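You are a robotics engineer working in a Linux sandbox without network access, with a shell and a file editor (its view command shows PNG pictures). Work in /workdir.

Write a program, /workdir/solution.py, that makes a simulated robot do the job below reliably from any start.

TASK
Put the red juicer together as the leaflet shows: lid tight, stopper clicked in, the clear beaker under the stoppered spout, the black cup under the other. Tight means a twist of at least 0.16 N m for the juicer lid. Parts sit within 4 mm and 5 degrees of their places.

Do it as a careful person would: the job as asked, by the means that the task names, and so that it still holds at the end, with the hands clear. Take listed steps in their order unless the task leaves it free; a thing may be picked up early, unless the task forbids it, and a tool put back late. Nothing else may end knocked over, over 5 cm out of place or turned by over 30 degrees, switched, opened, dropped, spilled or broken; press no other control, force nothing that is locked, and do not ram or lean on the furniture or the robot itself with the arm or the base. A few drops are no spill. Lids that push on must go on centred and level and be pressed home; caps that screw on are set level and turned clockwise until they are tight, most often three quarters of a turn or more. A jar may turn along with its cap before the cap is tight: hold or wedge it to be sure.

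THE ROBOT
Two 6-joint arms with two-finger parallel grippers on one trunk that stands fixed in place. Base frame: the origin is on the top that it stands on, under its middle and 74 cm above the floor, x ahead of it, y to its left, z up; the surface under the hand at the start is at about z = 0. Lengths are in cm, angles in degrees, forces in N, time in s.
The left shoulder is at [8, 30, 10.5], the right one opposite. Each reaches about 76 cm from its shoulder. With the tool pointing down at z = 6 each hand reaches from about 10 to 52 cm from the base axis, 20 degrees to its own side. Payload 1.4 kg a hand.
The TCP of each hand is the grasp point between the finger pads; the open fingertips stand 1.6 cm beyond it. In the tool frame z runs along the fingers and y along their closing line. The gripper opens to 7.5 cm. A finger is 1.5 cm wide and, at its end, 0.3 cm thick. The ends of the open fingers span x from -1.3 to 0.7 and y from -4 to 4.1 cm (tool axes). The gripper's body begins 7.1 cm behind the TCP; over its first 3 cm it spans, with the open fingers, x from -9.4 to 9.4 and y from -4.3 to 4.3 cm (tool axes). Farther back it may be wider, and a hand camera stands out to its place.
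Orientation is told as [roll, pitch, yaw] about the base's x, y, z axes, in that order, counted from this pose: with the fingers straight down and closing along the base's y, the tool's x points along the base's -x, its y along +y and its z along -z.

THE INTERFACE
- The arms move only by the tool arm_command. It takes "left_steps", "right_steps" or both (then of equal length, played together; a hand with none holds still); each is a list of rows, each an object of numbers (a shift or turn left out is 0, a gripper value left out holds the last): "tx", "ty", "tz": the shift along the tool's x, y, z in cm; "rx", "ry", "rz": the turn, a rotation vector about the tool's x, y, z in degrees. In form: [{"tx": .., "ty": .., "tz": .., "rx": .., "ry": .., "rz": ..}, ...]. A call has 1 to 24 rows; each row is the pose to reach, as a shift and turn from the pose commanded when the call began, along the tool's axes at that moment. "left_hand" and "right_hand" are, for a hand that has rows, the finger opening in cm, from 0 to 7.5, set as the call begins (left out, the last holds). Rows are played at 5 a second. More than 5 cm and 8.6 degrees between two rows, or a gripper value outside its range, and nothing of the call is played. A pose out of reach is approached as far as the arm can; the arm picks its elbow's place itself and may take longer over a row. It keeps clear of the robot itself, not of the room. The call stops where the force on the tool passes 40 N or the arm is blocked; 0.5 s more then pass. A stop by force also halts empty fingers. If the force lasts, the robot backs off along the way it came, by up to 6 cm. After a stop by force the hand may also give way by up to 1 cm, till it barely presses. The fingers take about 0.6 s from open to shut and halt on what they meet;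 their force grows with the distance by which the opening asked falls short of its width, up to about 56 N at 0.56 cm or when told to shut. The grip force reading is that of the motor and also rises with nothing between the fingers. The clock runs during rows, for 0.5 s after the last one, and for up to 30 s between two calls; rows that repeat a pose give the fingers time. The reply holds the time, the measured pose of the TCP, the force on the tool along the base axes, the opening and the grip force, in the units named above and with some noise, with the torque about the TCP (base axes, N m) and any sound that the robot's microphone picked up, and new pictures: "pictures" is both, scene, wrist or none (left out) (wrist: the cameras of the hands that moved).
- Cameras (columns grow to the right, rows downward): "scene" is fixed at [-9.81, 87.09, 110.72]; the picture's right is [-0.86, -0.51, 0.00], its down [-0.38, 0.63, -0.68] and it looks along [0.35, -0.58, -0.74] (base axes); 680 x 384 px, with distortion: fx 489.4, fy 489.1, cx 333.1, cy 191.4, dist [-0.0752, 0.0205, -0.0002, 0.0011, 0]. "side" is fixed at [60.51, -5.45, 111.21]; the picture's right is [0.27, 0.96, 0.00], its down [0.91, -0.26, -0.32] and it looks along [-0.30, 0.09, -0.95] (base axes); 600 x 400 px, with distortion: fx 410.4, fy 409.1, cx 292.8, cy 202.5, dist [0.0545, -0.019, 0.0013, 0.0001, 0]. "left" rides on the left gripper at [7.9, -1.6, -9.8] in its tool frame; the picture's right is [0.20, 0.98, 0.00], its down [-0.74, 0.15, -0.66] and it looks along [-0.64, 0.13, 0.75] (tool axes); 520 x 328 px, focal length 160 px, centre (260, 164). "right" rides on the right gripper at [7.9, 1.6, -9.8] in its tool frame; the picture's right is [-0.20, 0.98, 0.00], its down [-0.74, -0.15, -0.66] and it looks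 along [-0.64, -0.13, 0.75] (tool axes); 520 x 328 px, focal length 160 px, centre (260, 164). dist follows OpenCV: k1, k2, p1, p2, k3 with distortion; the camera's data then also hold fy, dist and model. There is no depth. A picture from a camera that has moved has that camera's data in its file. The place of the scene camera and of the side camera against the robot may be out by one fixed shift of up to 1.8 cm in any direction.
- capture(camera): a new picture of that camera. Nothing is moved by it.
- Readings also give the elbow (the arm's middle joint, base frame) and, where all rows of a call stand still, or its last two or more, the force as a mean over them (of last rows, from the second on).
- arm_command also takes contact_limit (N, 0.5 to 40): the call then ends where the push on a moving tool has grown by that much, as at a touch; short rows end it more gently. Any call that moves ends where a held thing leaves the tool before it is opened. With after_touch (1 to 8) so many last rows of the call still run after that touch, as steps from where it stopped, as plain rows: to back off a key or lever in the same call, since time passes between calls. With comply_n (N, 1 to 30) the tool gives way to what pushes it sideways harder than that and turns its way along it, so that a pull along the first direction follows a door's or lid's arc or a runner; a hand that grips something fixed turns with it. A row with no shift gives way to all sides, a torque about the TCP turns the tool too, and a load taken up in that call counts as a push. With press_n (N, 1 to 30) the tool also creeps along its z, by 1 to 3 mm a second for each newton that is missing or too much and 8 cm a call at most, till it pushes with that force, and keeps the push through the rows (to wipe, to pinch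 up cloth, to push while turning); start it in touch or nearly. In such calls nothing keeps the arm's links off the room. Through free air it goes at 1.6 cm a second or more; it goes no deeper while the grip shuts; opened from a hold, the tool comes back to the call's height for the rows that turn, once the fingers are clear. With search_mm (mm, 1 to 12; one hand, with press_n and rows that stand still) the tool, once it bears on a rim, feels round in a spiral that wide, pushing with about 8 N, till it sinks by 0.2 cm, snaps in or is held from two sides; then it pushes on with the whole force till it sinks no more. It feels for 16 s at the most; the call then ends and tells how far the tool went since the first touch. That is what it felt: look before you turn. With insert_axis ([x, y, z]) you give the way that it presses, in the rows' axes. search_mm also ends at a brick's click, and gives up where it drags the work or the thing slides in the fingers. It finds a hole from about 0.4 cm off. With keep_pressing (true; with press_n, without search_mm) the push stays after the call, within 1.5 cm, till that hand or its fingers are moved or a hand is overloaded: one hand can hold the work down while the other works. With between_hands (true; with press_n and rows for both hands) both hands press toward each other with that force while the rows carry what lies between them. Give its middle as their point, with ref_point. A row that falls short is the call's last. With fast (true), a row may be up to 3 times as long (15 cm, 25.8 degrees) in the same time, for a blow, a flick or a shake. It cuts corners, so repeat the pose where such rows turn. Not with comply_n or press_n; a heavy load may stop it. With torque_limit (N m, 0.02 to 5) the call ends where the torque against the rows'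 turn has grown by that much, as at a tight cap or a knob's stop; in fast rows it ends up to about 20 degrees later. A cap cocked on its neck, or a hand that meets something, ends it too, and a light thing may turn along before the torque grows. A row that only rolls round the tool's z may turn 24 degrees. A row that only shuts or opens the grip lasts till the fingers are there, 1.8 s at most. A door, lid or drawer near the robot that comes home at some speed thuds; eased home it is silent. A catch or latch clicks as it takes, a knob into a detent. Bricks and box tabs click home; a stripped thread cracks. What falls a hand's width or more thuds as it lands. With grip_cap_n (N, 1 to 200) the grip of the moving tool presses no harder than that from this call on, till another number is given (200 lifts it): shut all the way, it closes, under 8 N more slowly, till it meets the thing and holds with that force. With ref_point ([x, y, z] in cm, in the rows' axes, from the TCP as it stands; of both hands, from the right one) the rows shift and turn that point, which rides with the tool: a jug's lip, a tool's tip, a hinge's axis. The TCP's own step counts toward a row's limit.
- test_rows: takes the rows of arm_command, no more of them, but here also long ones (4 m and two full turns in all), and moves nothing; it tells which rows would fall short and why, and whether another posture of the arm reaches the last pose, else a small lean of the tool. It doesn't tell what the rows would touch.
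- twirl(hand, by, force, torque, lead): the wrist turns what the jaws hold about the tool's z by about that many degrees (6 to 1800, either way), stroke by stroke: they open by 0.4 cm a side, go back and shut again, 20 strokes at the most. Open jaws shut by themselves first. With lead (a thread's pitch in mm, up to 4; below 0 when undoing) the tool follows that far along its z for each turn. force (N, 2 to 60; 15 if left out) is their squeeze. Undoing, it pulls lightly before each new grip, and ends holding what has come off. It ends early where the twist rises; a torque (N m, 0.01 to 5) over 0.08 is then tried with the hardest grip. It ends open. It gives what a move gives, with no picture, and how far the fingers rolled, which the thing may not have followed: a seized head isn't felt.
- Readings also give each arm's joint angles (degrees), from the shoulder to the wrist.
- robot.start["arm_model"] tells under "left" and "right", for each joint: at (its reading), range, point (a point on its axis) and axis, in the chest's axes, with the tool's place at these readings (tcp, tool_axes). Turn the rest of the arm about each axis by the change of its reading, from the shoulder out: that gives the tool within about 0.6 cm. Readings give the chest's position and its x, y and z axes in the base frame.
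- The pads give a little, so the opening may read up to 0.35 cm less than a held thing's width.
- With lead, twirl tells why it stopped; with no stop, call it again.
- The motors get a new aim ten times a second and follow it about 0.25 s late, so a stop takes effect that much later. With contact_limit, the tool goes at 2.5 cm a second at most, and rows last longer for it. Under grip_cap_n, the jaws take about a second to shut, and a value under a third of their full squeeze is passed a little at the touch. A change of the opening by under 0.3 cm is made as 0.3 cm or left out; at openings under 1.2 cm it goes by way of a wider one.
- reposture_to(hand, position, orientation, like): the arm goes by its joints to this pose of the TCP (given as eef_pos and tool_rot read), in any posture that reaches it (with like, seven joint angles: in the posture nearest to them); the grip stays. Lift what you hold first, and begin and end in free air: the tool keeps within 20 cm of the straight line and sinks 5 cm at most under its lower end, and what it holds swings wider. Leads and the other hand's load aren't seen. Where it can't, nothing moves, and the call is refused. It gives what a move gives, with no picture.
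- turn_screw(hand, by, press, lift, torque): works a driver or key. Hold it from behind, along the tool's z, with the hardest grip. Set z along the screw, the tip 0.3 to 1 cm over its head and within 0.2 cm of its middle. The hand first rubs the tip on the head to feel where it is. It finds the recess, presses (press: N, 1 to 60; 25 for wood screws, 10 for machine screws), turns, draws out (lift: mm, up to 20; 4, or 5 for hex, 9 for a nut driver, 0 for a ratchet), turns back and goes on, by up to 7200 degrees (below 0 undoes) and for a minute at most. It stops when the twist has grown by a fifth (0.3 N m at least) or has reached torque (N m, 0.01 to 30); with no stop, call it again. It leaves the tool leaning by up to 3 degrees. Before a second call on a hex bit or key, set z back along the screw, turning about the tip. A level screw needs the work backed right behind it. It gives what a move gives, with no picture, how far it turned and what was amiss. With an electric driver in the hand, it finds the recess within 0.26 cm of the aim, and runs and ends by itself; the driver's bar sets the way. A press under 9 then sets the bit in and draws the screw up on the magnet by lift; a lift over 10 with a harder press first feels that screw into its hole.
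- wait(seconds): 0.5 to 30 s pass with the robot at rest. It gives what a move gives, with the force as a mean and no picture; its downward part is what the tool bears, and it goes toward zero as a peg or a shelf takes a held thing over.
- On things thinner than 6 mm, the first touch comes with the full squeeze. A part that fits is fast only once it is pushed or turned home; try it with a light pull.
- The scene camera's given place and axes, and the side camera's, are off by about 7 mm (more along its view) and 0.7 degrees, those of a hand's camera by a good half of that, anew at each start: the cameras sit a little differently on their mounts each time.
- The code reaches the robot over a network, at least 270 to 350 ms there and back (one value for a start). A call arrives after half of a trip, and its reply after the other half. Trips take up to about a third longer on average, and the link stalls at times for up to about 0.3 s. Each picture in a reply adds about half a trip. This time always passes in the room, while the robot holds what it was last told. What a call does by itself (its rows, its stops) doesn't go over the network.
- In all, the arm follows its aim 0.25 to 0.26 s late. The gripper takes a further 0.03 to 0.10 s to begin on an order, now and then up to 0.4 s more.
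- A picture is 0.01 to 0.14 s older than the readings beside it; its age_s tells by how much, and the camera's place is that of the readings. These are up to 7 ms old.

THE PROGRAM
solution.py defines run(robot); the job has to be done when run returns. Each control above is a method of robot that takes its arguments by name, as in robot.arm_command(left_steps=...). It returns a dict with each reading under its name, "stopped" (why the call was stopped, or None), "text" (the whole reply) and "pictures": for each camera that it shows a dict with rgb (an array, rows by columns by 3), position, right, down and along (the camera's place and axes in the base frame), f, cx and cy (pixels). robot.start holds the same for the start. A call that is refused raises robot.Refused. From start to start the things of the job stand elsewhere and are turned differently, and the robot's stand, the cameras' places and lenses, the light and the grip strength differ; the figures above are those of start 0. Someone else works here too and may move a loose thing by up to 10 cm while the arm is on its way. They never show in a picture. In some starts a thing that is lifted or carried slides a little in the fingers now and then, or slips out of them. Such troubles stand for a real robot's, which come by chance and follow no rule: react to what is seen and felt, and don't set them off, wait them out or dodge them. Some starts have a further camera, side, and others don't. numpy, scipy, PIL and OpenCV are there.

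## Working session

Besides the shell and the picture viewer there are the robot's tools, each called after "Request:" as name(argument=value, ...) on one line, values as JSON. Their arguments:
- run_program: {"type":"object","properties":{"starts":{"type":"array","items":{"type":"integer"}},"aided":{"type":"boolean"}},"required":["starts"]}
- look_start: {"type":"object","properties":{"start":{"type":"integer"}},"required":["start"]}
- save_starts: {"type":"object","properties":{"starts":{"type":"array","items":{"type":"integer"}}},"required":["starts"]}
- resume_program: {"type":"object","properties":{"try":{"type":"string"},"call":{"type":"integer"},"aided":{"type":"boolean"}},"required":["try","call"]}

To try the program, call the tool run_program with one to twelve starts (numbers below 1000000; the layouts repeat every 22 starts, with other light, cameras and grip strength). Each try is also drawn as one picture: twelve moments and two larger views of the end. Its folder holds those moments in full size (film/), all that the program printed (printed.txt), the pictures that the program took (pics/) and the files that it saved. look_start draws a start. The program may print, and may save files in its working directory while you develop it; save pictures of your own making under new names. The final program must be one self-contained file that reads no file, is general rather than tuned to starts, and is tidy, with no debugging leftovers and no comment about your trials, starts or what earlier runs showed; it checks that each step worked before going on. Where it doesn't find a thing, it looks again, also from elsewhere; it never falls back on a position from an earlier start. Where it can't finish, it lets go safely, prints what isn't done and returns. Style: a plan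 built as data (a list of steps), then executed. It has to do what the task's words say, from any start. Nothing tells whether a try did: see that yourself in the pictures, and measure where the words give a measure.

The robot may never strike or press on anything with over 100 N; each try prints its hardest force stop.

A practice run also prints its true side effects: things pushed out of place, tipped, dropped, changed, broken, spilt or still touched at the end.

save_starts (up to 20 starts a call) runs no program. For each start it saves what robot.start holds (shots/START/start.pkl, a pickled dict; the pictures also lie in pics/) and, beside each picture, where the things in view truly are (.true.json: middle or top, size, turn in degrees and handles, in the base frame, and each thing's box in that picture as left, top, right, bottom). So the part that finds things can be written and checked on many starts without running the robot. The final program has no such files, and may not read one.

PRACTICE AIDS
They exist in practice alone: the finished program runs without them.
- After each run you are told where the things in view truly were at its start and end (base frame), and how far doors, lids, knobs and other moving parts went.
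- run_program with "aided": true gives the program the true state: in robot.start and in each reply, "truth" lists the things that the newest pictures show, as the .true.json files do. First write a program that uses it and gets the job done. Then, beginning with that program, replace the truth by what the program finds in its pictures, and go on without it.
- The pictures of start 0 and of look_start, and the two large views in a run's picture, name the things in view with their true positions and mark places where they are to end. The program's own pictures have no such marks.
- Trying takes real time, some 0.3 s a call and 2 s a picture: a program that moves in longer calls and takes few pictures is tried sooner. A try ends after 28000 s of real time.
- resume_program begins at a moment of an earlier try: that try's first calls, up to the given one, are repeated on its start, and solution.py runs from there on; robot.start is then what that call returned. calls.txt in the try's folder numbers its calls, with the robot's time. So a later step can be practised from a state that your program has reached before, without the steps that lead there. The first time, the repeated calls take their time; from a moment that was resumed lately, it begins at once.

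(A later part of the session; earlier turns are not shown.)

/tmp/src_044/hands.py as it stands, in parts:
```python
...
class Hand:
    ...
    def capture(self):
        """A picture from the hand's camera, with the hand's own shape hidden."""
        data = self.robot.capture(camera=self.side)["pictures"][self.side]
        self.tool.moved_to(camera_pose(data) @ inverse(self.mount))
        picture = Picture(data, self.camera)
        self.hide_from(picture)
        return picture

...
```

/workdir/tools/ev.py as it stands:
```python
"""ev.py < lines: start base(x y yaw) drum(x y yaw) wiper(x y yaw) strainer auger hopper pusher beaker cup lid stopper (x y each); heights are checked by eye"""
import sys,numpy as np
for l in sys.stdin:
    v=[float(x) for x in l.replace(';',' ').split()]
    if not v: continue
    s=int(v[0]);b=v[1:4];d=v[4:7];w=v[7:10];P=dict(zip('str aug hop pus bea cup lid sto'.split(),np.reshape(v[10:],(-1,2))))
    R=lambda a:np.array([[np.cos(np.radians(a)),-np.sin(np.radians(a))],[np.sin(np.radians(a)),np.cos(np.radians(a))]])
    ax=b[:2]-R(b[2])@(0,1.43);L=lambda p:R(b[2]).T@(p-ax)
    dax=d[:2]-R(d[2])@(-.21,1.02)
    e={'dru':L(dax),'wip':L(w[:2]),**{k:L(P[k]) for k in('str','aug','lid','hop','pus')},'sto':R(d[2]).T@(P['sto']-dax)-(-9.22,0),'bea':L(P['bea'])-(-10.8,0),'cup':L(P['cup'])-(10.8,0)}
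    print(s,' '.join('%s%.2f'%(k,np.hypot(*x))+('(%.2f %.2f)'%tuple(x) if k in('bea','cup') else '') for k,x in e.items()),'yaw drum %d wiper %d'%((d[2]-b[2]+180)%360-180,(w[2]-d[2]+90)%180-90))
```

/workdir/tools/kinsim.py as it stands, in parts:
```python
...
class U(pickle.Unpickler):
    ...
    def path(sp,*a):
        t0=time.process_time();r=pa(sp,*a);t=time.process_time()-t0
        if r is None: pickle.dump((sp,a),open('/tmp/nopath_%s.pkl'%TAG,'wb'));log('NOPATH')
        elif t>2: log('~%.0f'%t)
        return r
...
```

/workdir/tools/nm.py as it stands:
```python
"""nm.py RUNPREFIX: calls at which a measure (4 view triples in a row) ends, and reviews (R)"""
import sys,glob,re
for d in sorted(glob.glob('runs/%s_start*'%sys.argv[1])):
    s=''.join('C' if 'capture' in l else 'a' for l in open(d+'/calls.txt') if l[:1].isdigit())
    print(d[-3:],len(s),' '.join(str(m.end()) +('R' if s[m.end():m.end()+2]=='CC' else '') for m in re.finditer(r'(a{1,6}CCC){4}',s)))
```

```bash
cd /workdir; cat > view/ev044.txt <<'E'
244 54.8 11.5 -45 54.4 11.4 -46 53.9 10.5 135 53.9 10.4 53.9 10.5 53.9 10.5 53.9 10.4 46.2 18.2 61.6 3.0 53.8 10.5 47.3 17.1
245 33.8 28.6 85 34.1 28.4 86 35.3 28.6 86 35.4 28.6 35.2 28.5 35.3 28.6 35.3 28.7 34.4 17.8 36.3 39.2 35.3 28.6 34.6 19.4
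247 49.1 -15.8 -90 48.8 -15.5 -91 47.8 -15.8 -91 47.8 -15.7 47.6 -15.9 47.7 -15.7 47.7 -15.8 47.6 -5.0 47.5 -26.6 47.7 -15.8 47.8 -6.6
248 43.2 -0.2 -10 42.8 -0.4 -11 43.0 -1.4 168 43.0 -1.5 42.9 -1.6 42.9 -1.5 42.8 -1.5 32.3 0.2 53.5 -3.6 42.9 -1.5 33.8 0.2
250 43.7 -6.1 -95 43.4 -5.8 -96 42.5 -5.9 85 42.4 -5.8 42.3 -6.0 42.4 -5.9 42.4 -6.0 43.1 4.8 41.2 -16.8 42.3 -5.9 43.3 3.3
251 40.7 22.2 -93 40.4 22.6 -94 39.3 22.4 85 39.4 22.3 39.2 22.3 39.3 22.4 39.4 22.5 39.8 33.1 38.6 11.4 39.3 22.4 40.0 31.6
252 45.2 11.3 94 45.7 11.1 95 46.9 11.5 95 46.9 11.4 46.7 11.4 46.9 11.5 46.9 11.5 47.6 0.6 46.0 22.2 46.8 11.4 47.6 2.3
253 41.4 34.0 -90 41.1 34.4 -91 40.1 34.1 -91 40.1 34.1 40.0 34.0 40.0 34.1 40.0 34.1 39.8 44.6 39.9 23.2 40.0 34.1 40.2 43.3
E
head -2 view/ev041.txt; tools/py tools/ev.py < view/ev044.txt; tools/py tools/nm.py 044; ls runs/044_start246 runs/044_start246/film; tail -60 runs/044_start246/calls.txt | cut -c1-200 | head -10
```

```text
236; 45.6 2.7 99; 46.0 2.4 98; 47.1 2.7 98; 47.1 2.7; 47.0 2.9; 47.1 2.8; 47.1 2.7; 48.7 -7.9; 45.2 13.5; 47.1 2.8; 48.3 -6.3
237; 44.6 1.5 103; 45.0 1.2 101; 46.1 1.7 -77; 46.1 1.7; 46.0 1.8; 46.0 1.7; 46.1 1.7; 48.3 -8.6; 43.7 12.4; 46.0 1.7; 47.8 -7.3
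244 dru0.06 wip0.11 str0.14 aug0.11 lid0.02 hop0.11 pus0.14 sto0.13 bea0.09(-0.02 0.09) cup0.23(0.02 0.23) yaw drum -1 wiper 1
245 dru0.11 wip0.15 str0.22 aug0.03 lid0.15 hop0.15 pus0.24 sto0.13 bea0.14(0.09 -0.11) cup0.14(-0.02 -0.14) yaw drum 1 wiper 0
247 dru0.15 wip0.13 str0.16 aug0.12 lid0.03 hop0.10 pus0.03 sto0.19 bea0.07(0.00 -0.07) cup0.17(0.00 -0.17) yaw drum -1 wiper 0
248 dru0.22 wip0.21 str0.12 aug0.05 lid0.12 hop0.12 pus0.19 sto0.12 bea0.07(-0.00 -0.07) cup0.15(-0.07 -0.13) yaw drum -1 wiper -1
250 dru0.11 wip0.24 str0.22 aug0.03 lid0.08 hop0.15 pus0.13 sto0.04 bea0.12(-0.01 -0.12) cup0.15(0.08 -0.13) yaw drum -1 wiper 1
251 dru0.21 wip0.13 str0.13 aug0.08 lid0.13 hop0.13 pus0.26 sto0.06 bea0.05(-0.04 -0.04) cup0.14(0.10 -0.10) yaw drum -1 wiper -1
252 dru0.07 wip0.29 str0.27 aug0.07 lid0.17 hop0.29 pus0.29 sto0.13 bea0.22(-0.04 -0.22) cup0.13(0.02 -0.13) yaw drum 1 wiper 0
253 dru0.23 wip0.16 str0.16 aug0.03 lid0.10 hop0.10 pus0.10 sto0.13 bea0.26(0.20 -0.17) cup0.07(0.00 -0.07) yaw drum -1 wiper 0
244 751 433 493 539 586 645 687 732 748
245 698 443 491 539 597 639 677 695
246 277 
247 543 421 467 524 540
248 566 401 445 502 547 563
249 502 385 447 468 484
250 773 412 459 504 551 628 692 751 770
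251 609 346 391 431 487 536 584 601
252 638 445 495 575 616 635
253 591 405 469 509 568 588
runs/044_start246:
calls.txt
film
film.png
pics
printed.txt
solution.py

runs/044_start246/film:
00_0s.png
01_19s.png
02_61s.png
03_114s.png
04_145s.png
05_198s.png
06_233s.png
07_309s.png
08_374s.png
09_431s.png
10_549s.png
11_561s.png
218 415.5 s arm_command
219 416.8 s arm_command
220 431.1 s arm_command
221 432.7 s arm_command
222 433.9 s arm_command
223 435.4 s arm_command
224 435.7 s capture
225 437.8 s arm_command
226 439.5 s arm_command
227 440.9 s arm_command
```

View /workdir/runs/044_start246/film.png

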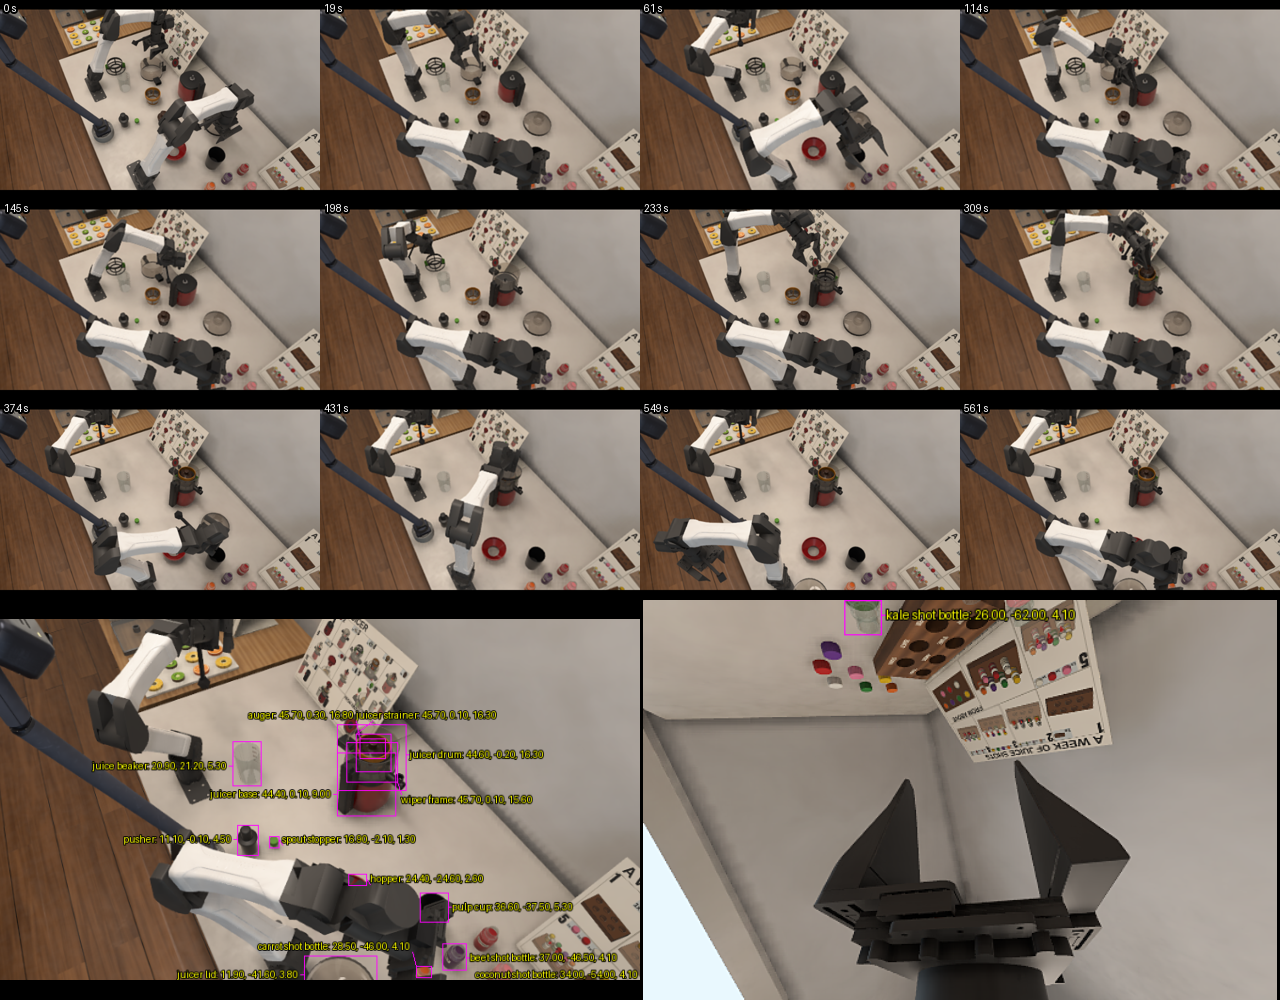

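View /workdir/runs/044_start249/film.png

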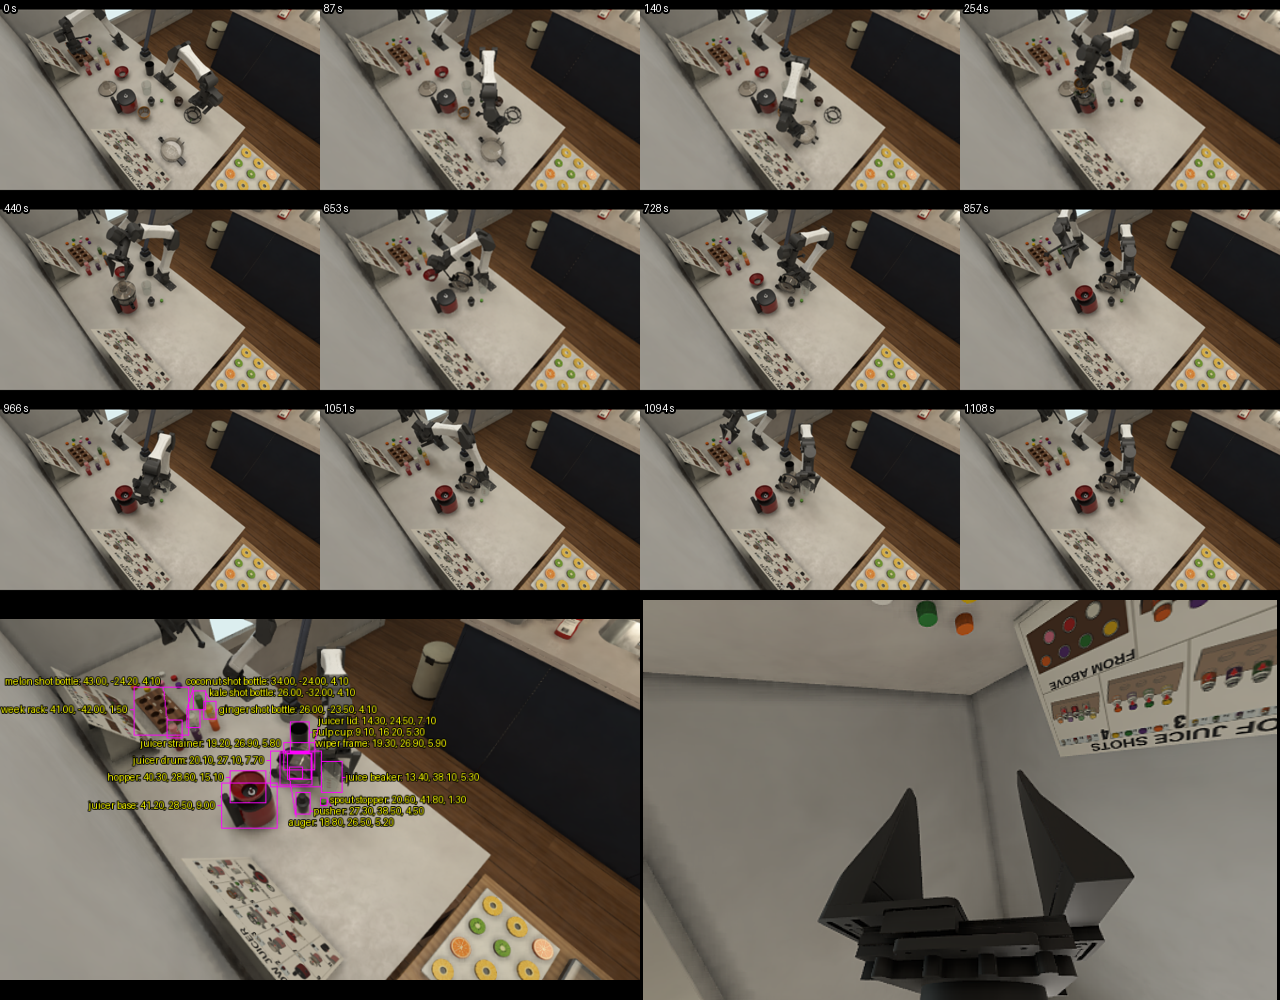

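```bash
cd /workdir; cat tools/mont.py; sed -n '225,330p' runs/044_start249/calls.txt | awk '{printf "%s:%s%s ", $1,$2,substr($4,1,1)}'; echo; ls runs/044_start249/pics/*.png | sed 's/.*\///; s/.png//' | sort -n | tr '\n' ' '; echo; sed -n '185,278p' runs/044_start246/calls.txt | awk '{printf "%s:%s%s ", $1,$2,substr($4,1,1)}'; echo; ls runs/044_start246/pics/*.png | sed 's/.*\///; s/.png//' | sort -n | tail -45| tr '\n' ' '
```

```text
import sys,cv2,numpy as np
# mont.py out cols scale [r] files...
out,cols,sc=sys.argv[1],int(sys.argv[2]),float(sys.argv[3]);fs=sys.argv[4:];rot=fs[0]=='r'
if rot: fs=fs[1:]
ims=[]
for f in fs:
    im=cv2.imread(f)
    if rot: im=im[::-1,::-1]
    im=cv2.resize(im,None,fx=sc,fy=sc,interpolation=cv2.INTER_CUBIC if sc>1 else cv2.INTER_AREA)
    cv2.putText(im,f.split('/')[-1][:-4],(5,18),0,0.55,(0,255,255),1); ims.append(im)
H=max(i.shape[0] for i in ims);W=max(i.shape[1] for i in ims)
ims=[cv2.copyMakeBorder(i,0,H-i.shape[0],0,W-i.shape[1],0) for i in ims]
while len(ims)%cols: ims.append(np.zeros_like(ims[0]))
cv2.imwrite('/workdir/view/'+out,np.vstack([np.hstack(ims[i:i+cols]) for i in range(0,len(ims),cols)]))
225:389.4a 226:391.6a 227:395.6a 228:397.0a 229:401.1a 230:403.4a 231:407.5a 232:408.9a 233:412.9a 234:413.9a 235:415.9a 236:419.8a 237:421.0a 238:422.2a 239:423.6a 240:426.2a 241:427.2a 242:429.1a 243:430.9a 244:432.1a 245:433.3a 246:434.4a 247:435.9a 248:437.1a 249:439.5a 250:439.9c 251:440.4c 252:440.9c 253:448.5a 254:448.8c 255:451.3a 256:451.6c 257:453.7a 258:454.7a 259:455.7a 260:456.7a 261:457.7a 262:459.1a 263:460.9a 264:461.2c 265:467.4a 266:468.6a 267:468.8c 268:470.6a 269:472.0a 270:473.4a 271:474.6a 272:493.2a 273:494.8a 274:496.0a 275:497.6a 276:497.9c 277:499.9a 278:501.3a 279:502.7a 280:504.1a 281:508.7a 282:509.0c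 283:511.4a 284:512.4a 285:513.8a 286:515.2a 287:516.6a 288:518.0a 289:519.4a 290:520.6a 291:522.0a 292:524.7a 293:525.0c 294:525.6c 295:526.2c 296:530.3a 297:530.6c 298:533.2a 299:533.4c 300:535.6a 301:536.6a 302:537.8a 303:538.8a 304:540.2a 305:542.0a 306:542.3c 307:547.7a 308:548.0c 309:549.8a 310:550.8a 311:552.2a 312:553.6a 313:555.0a 314:556.3a 315:574.9a 316:576.5a 317:577.7a 318:579.3a 319:579.6c 320:581.1a 321:582.1a 322:583.1a 323:584.1a 324:585.6a 325:586.8a 326:599.4a 327:601.0a 328:602.2a 329:603.6a 330:603.9c 
000_left 000_right 000_scene 000_side 004_scene 005_side 008_left 010_left 014_left 017_left 022_right 024_right 028_right 031_right 034_scene 035_side 038_left 040_left 051_left 054_left 067_left 068_scene 069_side 071_left 074_left 084_left 088_left 107_left 108_scene 109_side 111_left 113_left 122_left 126_left 141_left 144_left 145_scene 146_side 147_scene 148_side 150_left 152_left 160_left 162_left 178_left 179_scene 180_side 182_left 184_left 189_left 192_left 215_left 216_scene 217_side 219_left 221_left 226_left 230_left 241_left 244_left 246_left 285_left 286_scene 287_side 289_left 291_left 299_left 303_left 313_left 320_left 332_left 333_scene 334_side 336_left 338_left 345_left 347_left 359_left 371_left 383_left 400_left 411_left 412_scene 413_side 416_right 417_scene 418_side 420_right 421_scene 422_side 426_left 427_scene 428_side 432_right 433_scene 434_side 438_left 439_scene 440_side 442_left 443_scene 444_side 446_left 448_left 454_left 456_left 457_scene 458_side 469_left 471_left 472_scene 473_side 477_right 478_scene 479_side 483_left 484_scene 485_side 488_right 489_scene 490_side 493_left 494_scene 495_side 497_left 498_scene 499_side 503_right 504_scene 505_side 509_left 510_scene 511_side 513_left 514_scene 515_side 517_left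 518_scene 519_side 521_left 522_scene 523_side 525_left 526_scene 527_side 530_left 531_scene 532_side 536_right 537_scene 538_side 539_scene 540_side 541_scene 542_side 543_scene 544_side 
185:358.6a 186:359.6a 187:361.6a 188:363.5a 189:365.2a 190:366.9a 191:369.6a 192:373.4a 193:373.7c 194:374.3c 195:374.9c 196:376.0c 197:376.6c 198:380.9a 199:381.2c 200:384.9a 201:385.3c 202:385.9c 203:386.5c 204:390.5a 205:393.6a 206:394.7a 207:396.3a 208:398.2a 209:399.9a 210:400.3c 211:406.7a 212:407.8a 213:408.1c 214:410.1a 215:411.2a 216:412.6a 217:414.1a 218:415.5a 219:416.8a 220:431.1a 221:432.7a 222:433.9a 223:435.4a 224:435.7c 225:437.8a 226:439.5a 227:440.9a 228:442.4a 229:443.7a 230:445.4a 231:446.8a 232:447.2c 233:447.8c 234:454.1a 235:460.2a 236:462.2a 237:464.0a 238:465.3a 239:466.6a 240:468.4a 241:469.8a 242:471.6a 243:472.1c 244:472.6c 245:479.0a 246:481.1a 247:483.6a 248:483.9c 249:489.9a 250:493.0a 251:493.3c 252:494.0c 253:494.5c 254:506.8a 255:508.7a 256:514.8a 257:517.8a 258:527.0a 259:532.6a 260:535.9a 261:536.2c 262:538.0a 263:539.0a 264:540.1a 265:541.2a 266:542.2a 267:543.6a 268:544.9a 269:546.2a 270:547.8a 271:548.2c 272:548.8c 273:549.4c 274:550.6c 275:551.2c 276:558.1a 277:560.4a 
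130_scene 131_side 133_left 135_left 142_left 144_left 160_left 161_scene 162_side 164_left 166_left 173_left 175_left 202_left 203_scene 204_side 207_right 209_right 211_right 223_right 224_scene 225_side 226_scene 227_side 229_right 231_right 232_scene 233_side 240_right 244_right 256_right 265_scene 266_side 277_scene 278_side 282_right 285_left 286_scene 287_side 296_right 306_right 307_scene 308_side 309_scene 310_side 
```

```bash
cd /workdir; P=runs/044_start249/pics; tools/py tools/mont.py a.png 3 0.8 r $P/{285,289,291,299,303,313,320,332,336,338,345,347}_left.png;  tools/py tools/mont.py b.png 2 0.9 $P/{286_scene,287_side,333_scene,334_side}.png; cat > solution.py <<'E'
import sys
sys.path[:0]=['/workdir/tools','/workdir/src']
def run(robot):
    from harness import go
    go(robot,upto=10)
E
```

```text
(no output)
```

View /workdir/view/a.png

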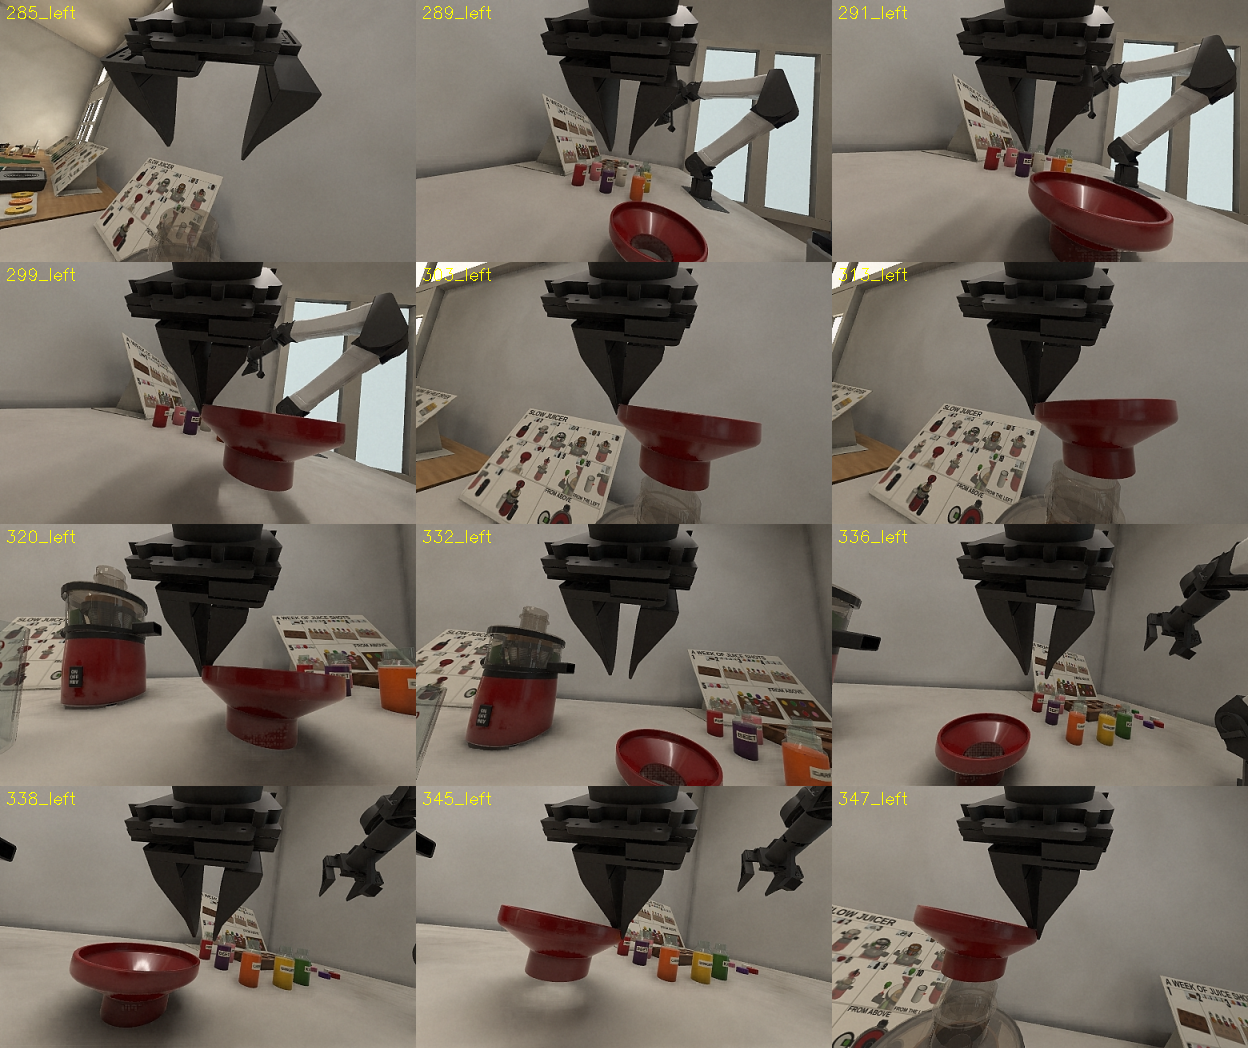

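View /workdir/view/b.png

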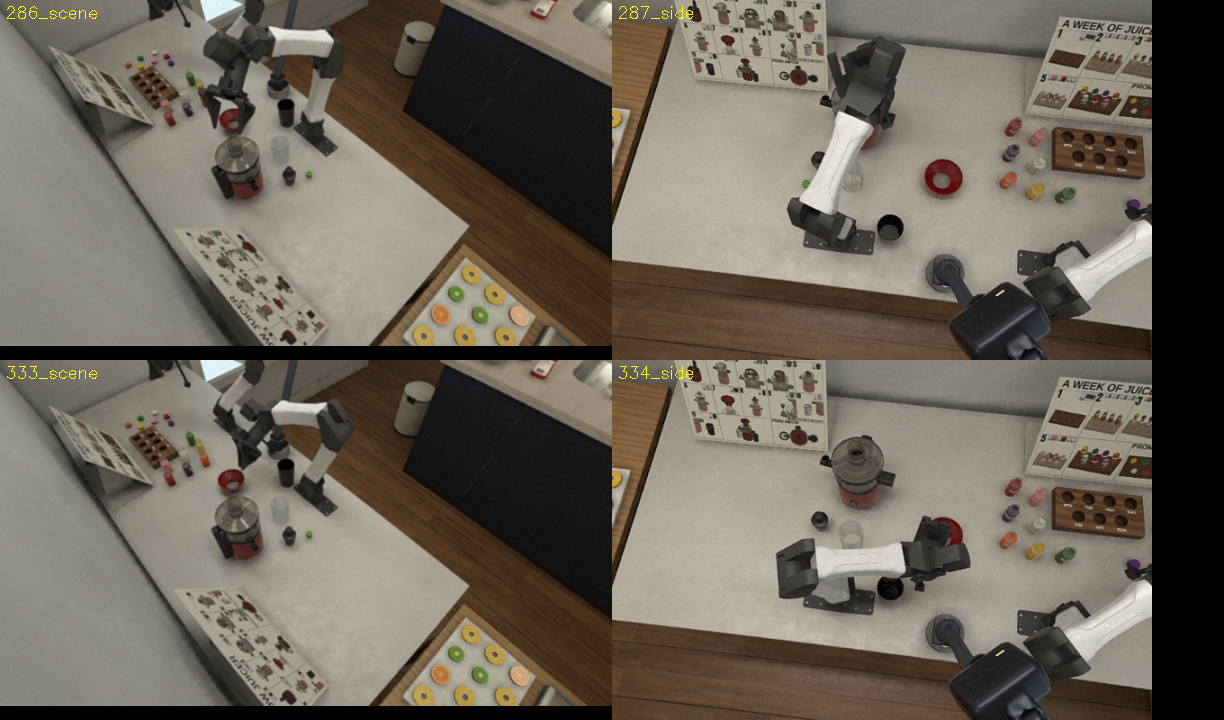

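```bash
cd /workdir; P=runs/044_start249/pics; tools/py tools/mont.py a.png 3 0.8 r $P/{347,359,371,383,400,411}_left.png;  P=runs/044_start246/pics; tools/py tools/mont.py b.png 3 0.8 r $P/{211,223,229,231,240,244,256,282,296}_right.png
```

```text
(no output)
```

View /workdir/view/a.png

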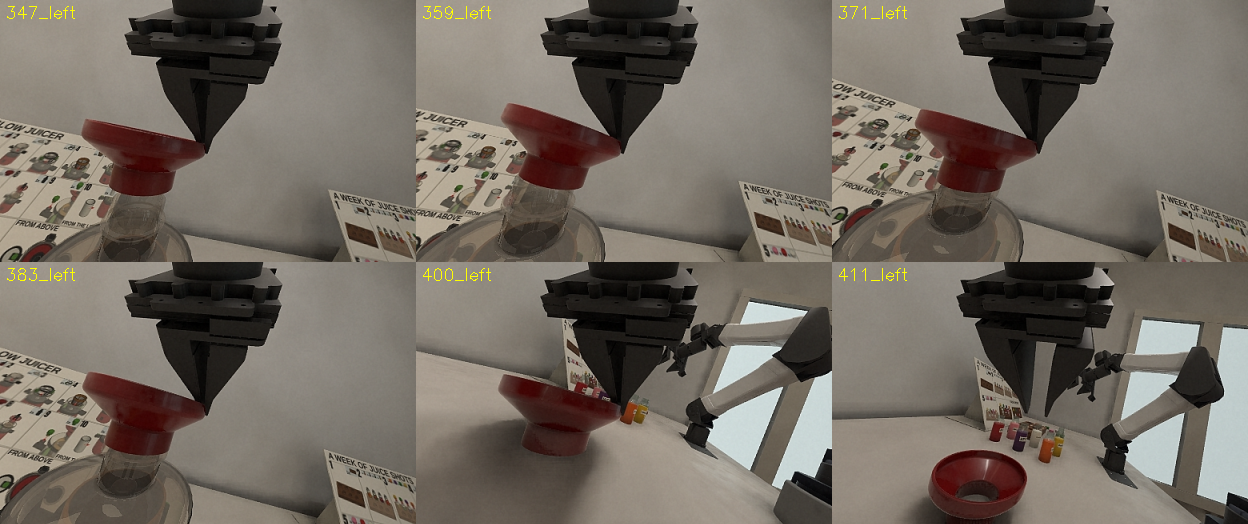

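View /workdir/view/b.png

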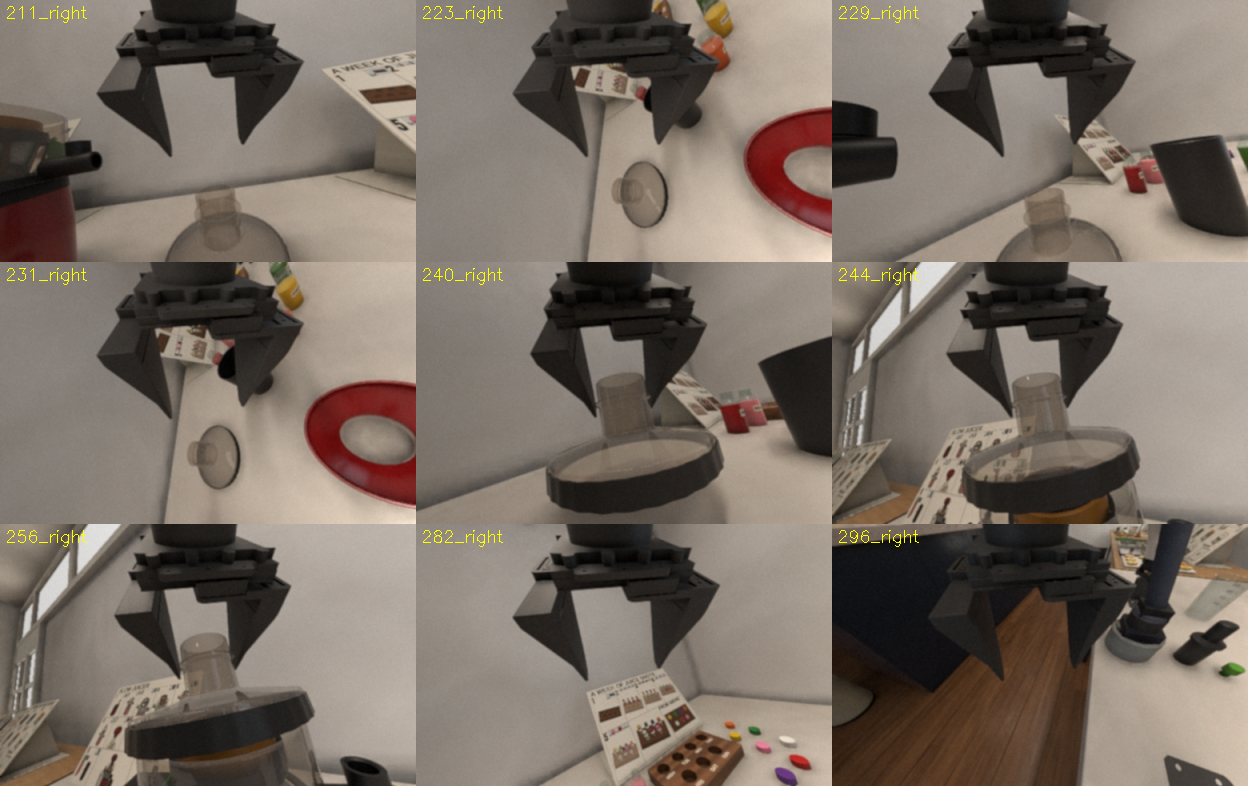

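Request:
run_program(starts=[246,249], aided=true)

```text
start 246: the program ran to its end; ended at 569 s after 283 calls; force stops 0; side effects: juicer hopper is still touched; picture: runs/045_start246/film.png
truly, at the start (base frame, cm): juicer base middle [50.0, -1.0, 9.0], turned 176.0 degrees; juicer drum middle [40.6, 24.7, 3.8], turned -94.0 degrees; wiper frame middle [22.3, 38.7, 2.5], turned 115.0 degrees; juicer strainer middle [30.5, 6.3, 3.2], turned -63.0 degrees; auger middle [28.8, -8.1, 3.7], turned 76.0 degrees; hopper middle [24.4, -24.6, 2.6], turned -83.0 degrees; pusher middle [11.1, -0.1, 4.5], turned -7.0 degrees; juice beaker middle [20.9, 21.2, 5.3], turned 115.0 degrees; pulp cup middle [36.6, -37.5, 5.3], turned -178.0 degrees; juicer lid middle [51.6, -22.2, 3.8], turned -40.0 degrees; spout stopper middle [16.9, -2.1, 1.3], turned -95.0 degrees; beet shot bottle middle [37.0, -46.5, 4.1], turned -121.0 degrees; berry shot bottle middle [45.5, -47.0, 4.1], turned -80.0 degrees; carrot shot bottle middle [28.5, -46.0, 4.1], turned -84.0 degrees; leaflet middle [61.9, 34.0, 13.3], turned -90.0 degrees; melon shot bottle middle [43.0, -54.2, 4.1], turned -113.0 degrees
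truly, at the end (base frame, cm): juicer base middle [44.3, 0.0, 9.0], turned 102.0 degrees; juicer drum middle [44.7, -0.3, 16.3], turned 102.0 degrees; wiper frame middle [45.8, 0.0, 15.6], turned 102.0 degrees; juicer strainer middle [45.8, 0.1, 16.3], turned -92.0 degrees; auger middle [45.7, 0.2, 16.8], turned 100.0 degrees; hopper middle [45.7, 0.1, 26.9], turned -63.0 degrees; pusher middle [11.1, -0.1, 4.5], turned -7.0 degrees; juice beaker middle [20.9, 21.2, 5.3], turned 115.0 degrees; pulp cup middle [36.6, -37.5, 5.3], turned -178.0 degrees; juicer lid middle [45.8, 0.1, 22.5], turned 51.0 degrees; spout stopper middle [16.9, -2.1, 1.3], turned -95.0 degrees; ginger shot bottle middle [26.0, -53.5, 4.1], turned -125.0 degrees; carrot shot bottle middle [28.5, -46.0, 4.1], turned -84.0 degrees; coconut shot bottle middle [34.0, -54.0, 4.1], turned -117.0 degrees; kale shot bottle middle [26.0, -62.0, 4.1], turned -88.0 degrees; beet shot bottle middle [37.0, -46.5, 4.1], turned -121.0 degrees
done

start 249: the program ran to its end; ended at 578 s after 315 calls; force stops 0; side effects: none; picture: runs/045_start249/film.png
truly, at the start (base frame, cm): juicer base middle [41.2, 28.5, 9.0], turned -98.0 degrees; juicer drum middle [39.0, 70.8, 3.8], turned 89.0 degrees; wiper frame middle [12.5, 64.1, 2.5], turned -22.0 degrees; juicer strainer middle [36.7, 42.1, 3.2], turned -177.0 degrees; auger middle [13.2, 51.0, 3.7], turned 91.0 degrees; hopper middle [26.6, 2.7, 2.6], turned -1.0 degrees; pusher middle [27.3, 38.5, 4.5], turned -28.0 degrees; juice beaker middle [23.0, 28.7, 5.3], turned -14.0 degrees; pulp cup middle [9.1, 16.2, 5.3], turned 63.0 degrees; juicer lid middle [42.9, 6.0, 3.8], turned -91.0 degrees; spout stopper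 middle [20.6, 41.8, 1.3], turned -46.0 degrees; melon shot bottle middle [43.0, -24.2, 4.1], turned -113.0 degrees; coconut shot bottle middle [34.0, -24.0, 4.1], turned -117.0 degrees; beet shot bottle middle [37.0, -16.5, 4.1], turned -121.0 degrees; berry shot bottle middle [45.5, -17.0, 4.1], turned -80.0 degrees; kale shot bottle middle [26.0, -32.0, 4.1], turned -88.0 degrees
truly, at the end (base frame, cm): juicer base middle [41.2, 28.5, 9.0], turned -99.0 degrees; juicer drum middle [40.8, 28.9, 16.3], turned -99.0 degrees; wiper frame middle [39.8, 28.8, 15.6], turned -100.0 degrees; juicer strainer middle [39.7, 28.7, 16.3], turned -158.0 degrees; auger middle [39.8, 28.7, 16.8], turned -39.0 degrees; hopper middle [39.7, 28.9, 26.9], turned 94.0 degrees; pusher middle [27.3, 38.5, 4.5], turned -28.0 degrees; juice beaker middle [23.0, 28.7, 5.3], turned -14.0 degrees; pulp cup middle [9.1, 16.2, 5.3], turned 63.0 degrees; juicer lid middle [39.7, 28.8, 22.5], turned -23.0 degrees; spout stopper middle [20.6, 41.8, 1.3], turned -46.0 degrees; kale shot bottle middle [26.0, -32.0, 4.1], turned -88.0 degrees; week rack middle [41.0, -42.0, 1.5], turned -90.0 degrees; ginger shot bottle middle [26.0, -23.5, 4.1], turned -125.0 degrees; coconut shot bottle middle [34.0, -24.0, 4.1], turned -117.0 degrees; melon shot bottle middle [43.0, -24.2, 4.1], turned -113.0 degrees
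done
```

```bash
cd /workdir; sed -n '330,385p' runs/044_start249/calls.txt | awk '{printf "%s:%s%s ", $1,$2,substr($4,1,1)}'; echo; sed -n '/STEP 9/,$p' runs/045_start249/dev.txt | cut -c1-200; sed -n '/STEP 7/,/STEP 8/p' runs/045_start246/dev.txt | cut -c1-200; sed -n '/"lid": Part/,/"stopper": Part/p' src/parts.py
cat > solution.py <<'E'
def run(robot):
    s=robot.start
    print({k:s[k] for k in s if k.startswith('left_') and k[5:] in('eef_pos','tool_rot','force','grip_width')})
    T={}
    for c in('scene','side','left'):
        for t in robot.capture(camera=c).get('truth',[]): T[t['name']]=t
    for n in('juicer base','juicer drum','juicer lid','hopper'):
        if n in T: print(n,T[n]['centre'],'tilt',T[n]['tilt'],T[n]['foot_top_z'])
E
```

```text
330:603.9c 331:605.3a 332:606.3a 333:607.3a 334:608.3a 335:609.7a 336:610.9a 337:619.3a 338:620.7a 339:621.9a 340:623.3a 341:623.6c 342:625.2a 343:626.2a 344:627.2a 345:628.2a 346:629.6a 347:630.8a 348:639.3a 349:640.7a 350:641.9a 351:643.7a 352:645.4a 353:647.1a 354:652.9a 355:654.5a 356:656.4a 357:656.6c 358:659.0a 359:660.0a 360:661.1a 361:662.5a 362:663.9a 363:665.3a 364:666.7a 365:667.9a 366:669.3a 367:672.0a 368:672.2c 369:672.8c 370:673.4c 371:687.1a 372:692.5a 373:692.8c 374:693.4c 375:693.9c 376:707.2a 377:707.5c 378:708.1c 379:708.6c 380:722.8a 381:723.9a 382:727.0a 383:727.3c 384:727.9c 385:728.4c 
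STEP 9 fit hopper call 273 sim500 real710 cpu43
  L53 #275 bas84 dru62 lid72 wip37 bea97 str44 cup100 pus100 aug30 sto100
  L54 #275 dru85 lid92 cup85 hop89 pus100
 transfer #275 hopper left tilt55 from (28 4 -0) to lid
  L55 #278 hop96
  L56 #280 hop80
  squeeze #283 hopper 0.29
  L57 #285 hop84 | hop true(27.5 -9.0 2.5) t2 err(0.3 0.4 0.1) t2
  L58 #288 lid75 hop73 | hop true(-0.2 -0.1 27.7) t1 err(0.1 -0.1 0.0) t1
  lower #296 h1.84 floor-1.2 off (0.25 0.04) F (0 0 4)
  feel #298 5.0 [('the left tool went since the first touch', [-0.44, -0.02, -0.36])]
  lower #299 h1.53 floor-1.2 off (0.81 -0.29) F (-2 1 6)
  L59 #302 lid70 hop70 | hop true(0.2 1.4 26.1) t3 err(0.0 -0.1 0.2) t3
   aim_again #306 h1.94
  lower #309 h0.03 floor-1.2 off (-0.35 -0.03) F (-1 2 2)
  L60 #313 dru55 lid76 hop98 str77
   = hop true(-0.2 -0.1 24.3) t0 err(0.1 0.2 -0.1) t0
FINAL dru0.16 wip0.12 str0.14 aug0.18 lid0.21 hop0.10 !!pus(-15.2 4.1 -21.3)y0 t0 !!sto(-0.6 -20.9 -14.9)y0 t0 !!bea(13.4 -16.6 0.0)y0 t0 !!cup(6.4 -28.4 0.0)y0 t0
END done call 315 sim576 real906 cpu46 MB341
STEP 7 fit lid call 180 sim367 real441 cpu55
  L34 #182 bas74 dru76 lid85 cup49 wip37 bea93 str60 pus98 aug22 sto100
  L35 #182 bas83 dru72 lid78 wip15 bea94 hop80 cup98 pus100 sto100
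 transfer #182 lid right tilt55 from (51 -22 -0) to drum
  reach #182 lid right tilt55
  L36 #185 bas61 lid58 dru82 wip51 str56 aug54
  L37 #187 lid46 bas49 dru79 wip46 str66
  L38 #189 bas57 lid58 dru70 wip48 str56 aug93
  squeeze #195 lid 5.59
  L39 #198 lid68 bas49 dru79 wip37 str80 | lid true(-23.4 -1.1 2.8) t0 err(-0.0 -0.0 0.2) t1
  L40 #200 dru27 lid66 wip77 str81 | lid true(-0.0 0.7 21.9) t2 err(-0.0 -0.1 0.4) t1
  lower #209 h0.17 floor-1.2 off (-0.08 0.19) F (-3 -2 -3)
  L41 #213 dru63 lid61 wip73 str57
   = lid true(-0.2 -0.1 19.1) t0 err(0.1 -0.0 -0.0) t0
STEP 8 tighten_lid call 213 sim421 real523 cpu58
    "lid": Part([
        ring(BLACK, 6.8, 6.93, 0, 1.21),
        Lathe(HAZE, (6.7, 0), (6.7, 1.25), (2.49, 2), rough=1),
        Lathe(HAZE, (2.49, 2), (2.49, 7.41)),
        Lathe(SMOKE, (2.25, 2), (2.25, 7.41), rough=1),
        Lathe(SMOKE, (2.49, 5.05), (2.85, 5.05), (2.85, 5.4), (2.49, 5.4), rough=1)],
        Grip(0, 5.4, 5.7, 7.5, 1.3)),
    "hopper": Part([
        Lathe(RED, (2.7, 0), (2.87, 0), (2.87, 2.05), (5.38, 3.93), (5.5, 5.1), (5.3, 5.1), (5.2, 4.0),
              (2.6, 2.1), (2.7, 0))],
        Grip(5.37, 4.75, 0.2, 1.8, 0.7), Grip(0, 0.8, 5.75, 7.5, 0.7, 20)),
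    "pusher": Part([
        Lathe(BLACK, (0, 0), (1.9, 0), (2.09, 5.01), (2.43, 5.01), (2.43, 5.48), (1.32, 5.48), (1.26, 8.84),
              (0, 8.84))],
        Grip(0, 7.6, 2.55, 5.0, 1.3), Grip(0, 3.3, 4.05, 6.5, 1.0)),
    "stopper": Part([
```

Request:
resume_program(try="044_start249", call=314, aided=true)

```text
start 249: the program ran to its end; ended at 557 s after 3 calls; force stops 0; side effects: juicer hopper is still touched; picture: runs/046_start249/film.png
truly, at the start (base frame, cm): juicer base middle [41.2, 28.5, 9.0], turned -98.0 degrees; juicer drum middle [39.0, 70.8, 3.8], turned 89.0 degrees; wiper frame middle [12.5, 64.1, 2.5], turned -22.0 degrees; juicer strainer middle [36.7, 42.1, 3.2], turned -177.0 degrees; auger middle [13.2, 51.0, 3.7], turned 91.0 degrees; hopper middle [26.6, 2.7, 2.6], turned -1.0 degrees; pusher middle [27.3, 38.5, 4.5], turned -28.0 degrees; juice beaker middle [23.0, 28.7, 5.3], turned -14.0 degrees; pulp cup middle [9.1, 16.2, 5.3], turned 63.0 degrees; juicer lid middle [42.9, 6.0, 3.8], turned -91.0 degrees; spout stopper middle [20.6, 41.8, 1.3], turned -46.0 degrees; melon shot bottle middle [43.0, -24.2, 4.1], turned -113.0 degrees; coconut shot bottle middle [34.0, -24.0, 4.1], turned -117.0 degrees; beet shot bottle middle [37.0, -16.5, 4.1], turned -121.0 degrees; berry shot bottle middle [45.5, -17.0, 4.1], turned -80.0 degrees; kale shot bottle middle [26.0, -32.0, 4.1], turned -88.0 degrees
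truly, at the end (base frame, cm): juicer base middle [41.2, 28.5, 9.0], turned -98.0 degrees; juicer drum middle [41.0, 28.9, 16.3], turned -99.0 degrees; wiper frame middle [39.9, 28.8, 15.6], turned -99.0 degrees; juicer strainer middle [39.9, 28.6, 16.3], turned -176.0 degrees; auger middle [39.8, 28.7, 16.8], turned -43.0 degrees; hopper middle [40.0, 28.8, 28.3], turned 109.0 degrees; pusher middle [27.3, 38.5, 4.5], turned -28.0 degrees; juice beaker middle [23.0, 28.7, 5.3], turned -14.0 degrees; pulp cup middle [9.1, 16.2, 5.3], turned 63.0 degrees; juicer lid middle [39.9, 28.8, 22.5], turned 50.0 degrees; spout stopper middle [20.6, 41.8, 1.3], turned -46.0 degrees; kale shot bottle middle [26.0, -32.0, 4.1], turned -88.0 degrees; week rack middle [41.0, -42.0, 1.5], turned -90.0 degrees; ginger shot bottle middle [26.0, -23.5, 4.1], turned -125.0 degrees; coconut shot bottle middle [34.0, -24.0, 4.1], turned -117.0 degrees; melon shot bottle middle [43.0, -24.2, 4.1], turned -113.0 degrees
{'left_eef_pos': [39.18, 23.58, 29.88], 'left_tool_rot': [-4.8, -50.7, -7.8], 'left_force': [-0.8, -0.1, -0.1], 'left_grip_width': 0.22}
juicer base [41.2, 28.5, 9.0] tilt 0 [0.0, 18.0]
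juicer drum [41.0, 28.9, 16.3] tilt 0 [12.5, 20.0]
juicer lid [39.9, 28.8, 22.5] tilt 0 [18.8, 26.3]
hopper [40.0, 28.8, 28.3] tilt 0 [25.7, 30.9]
```

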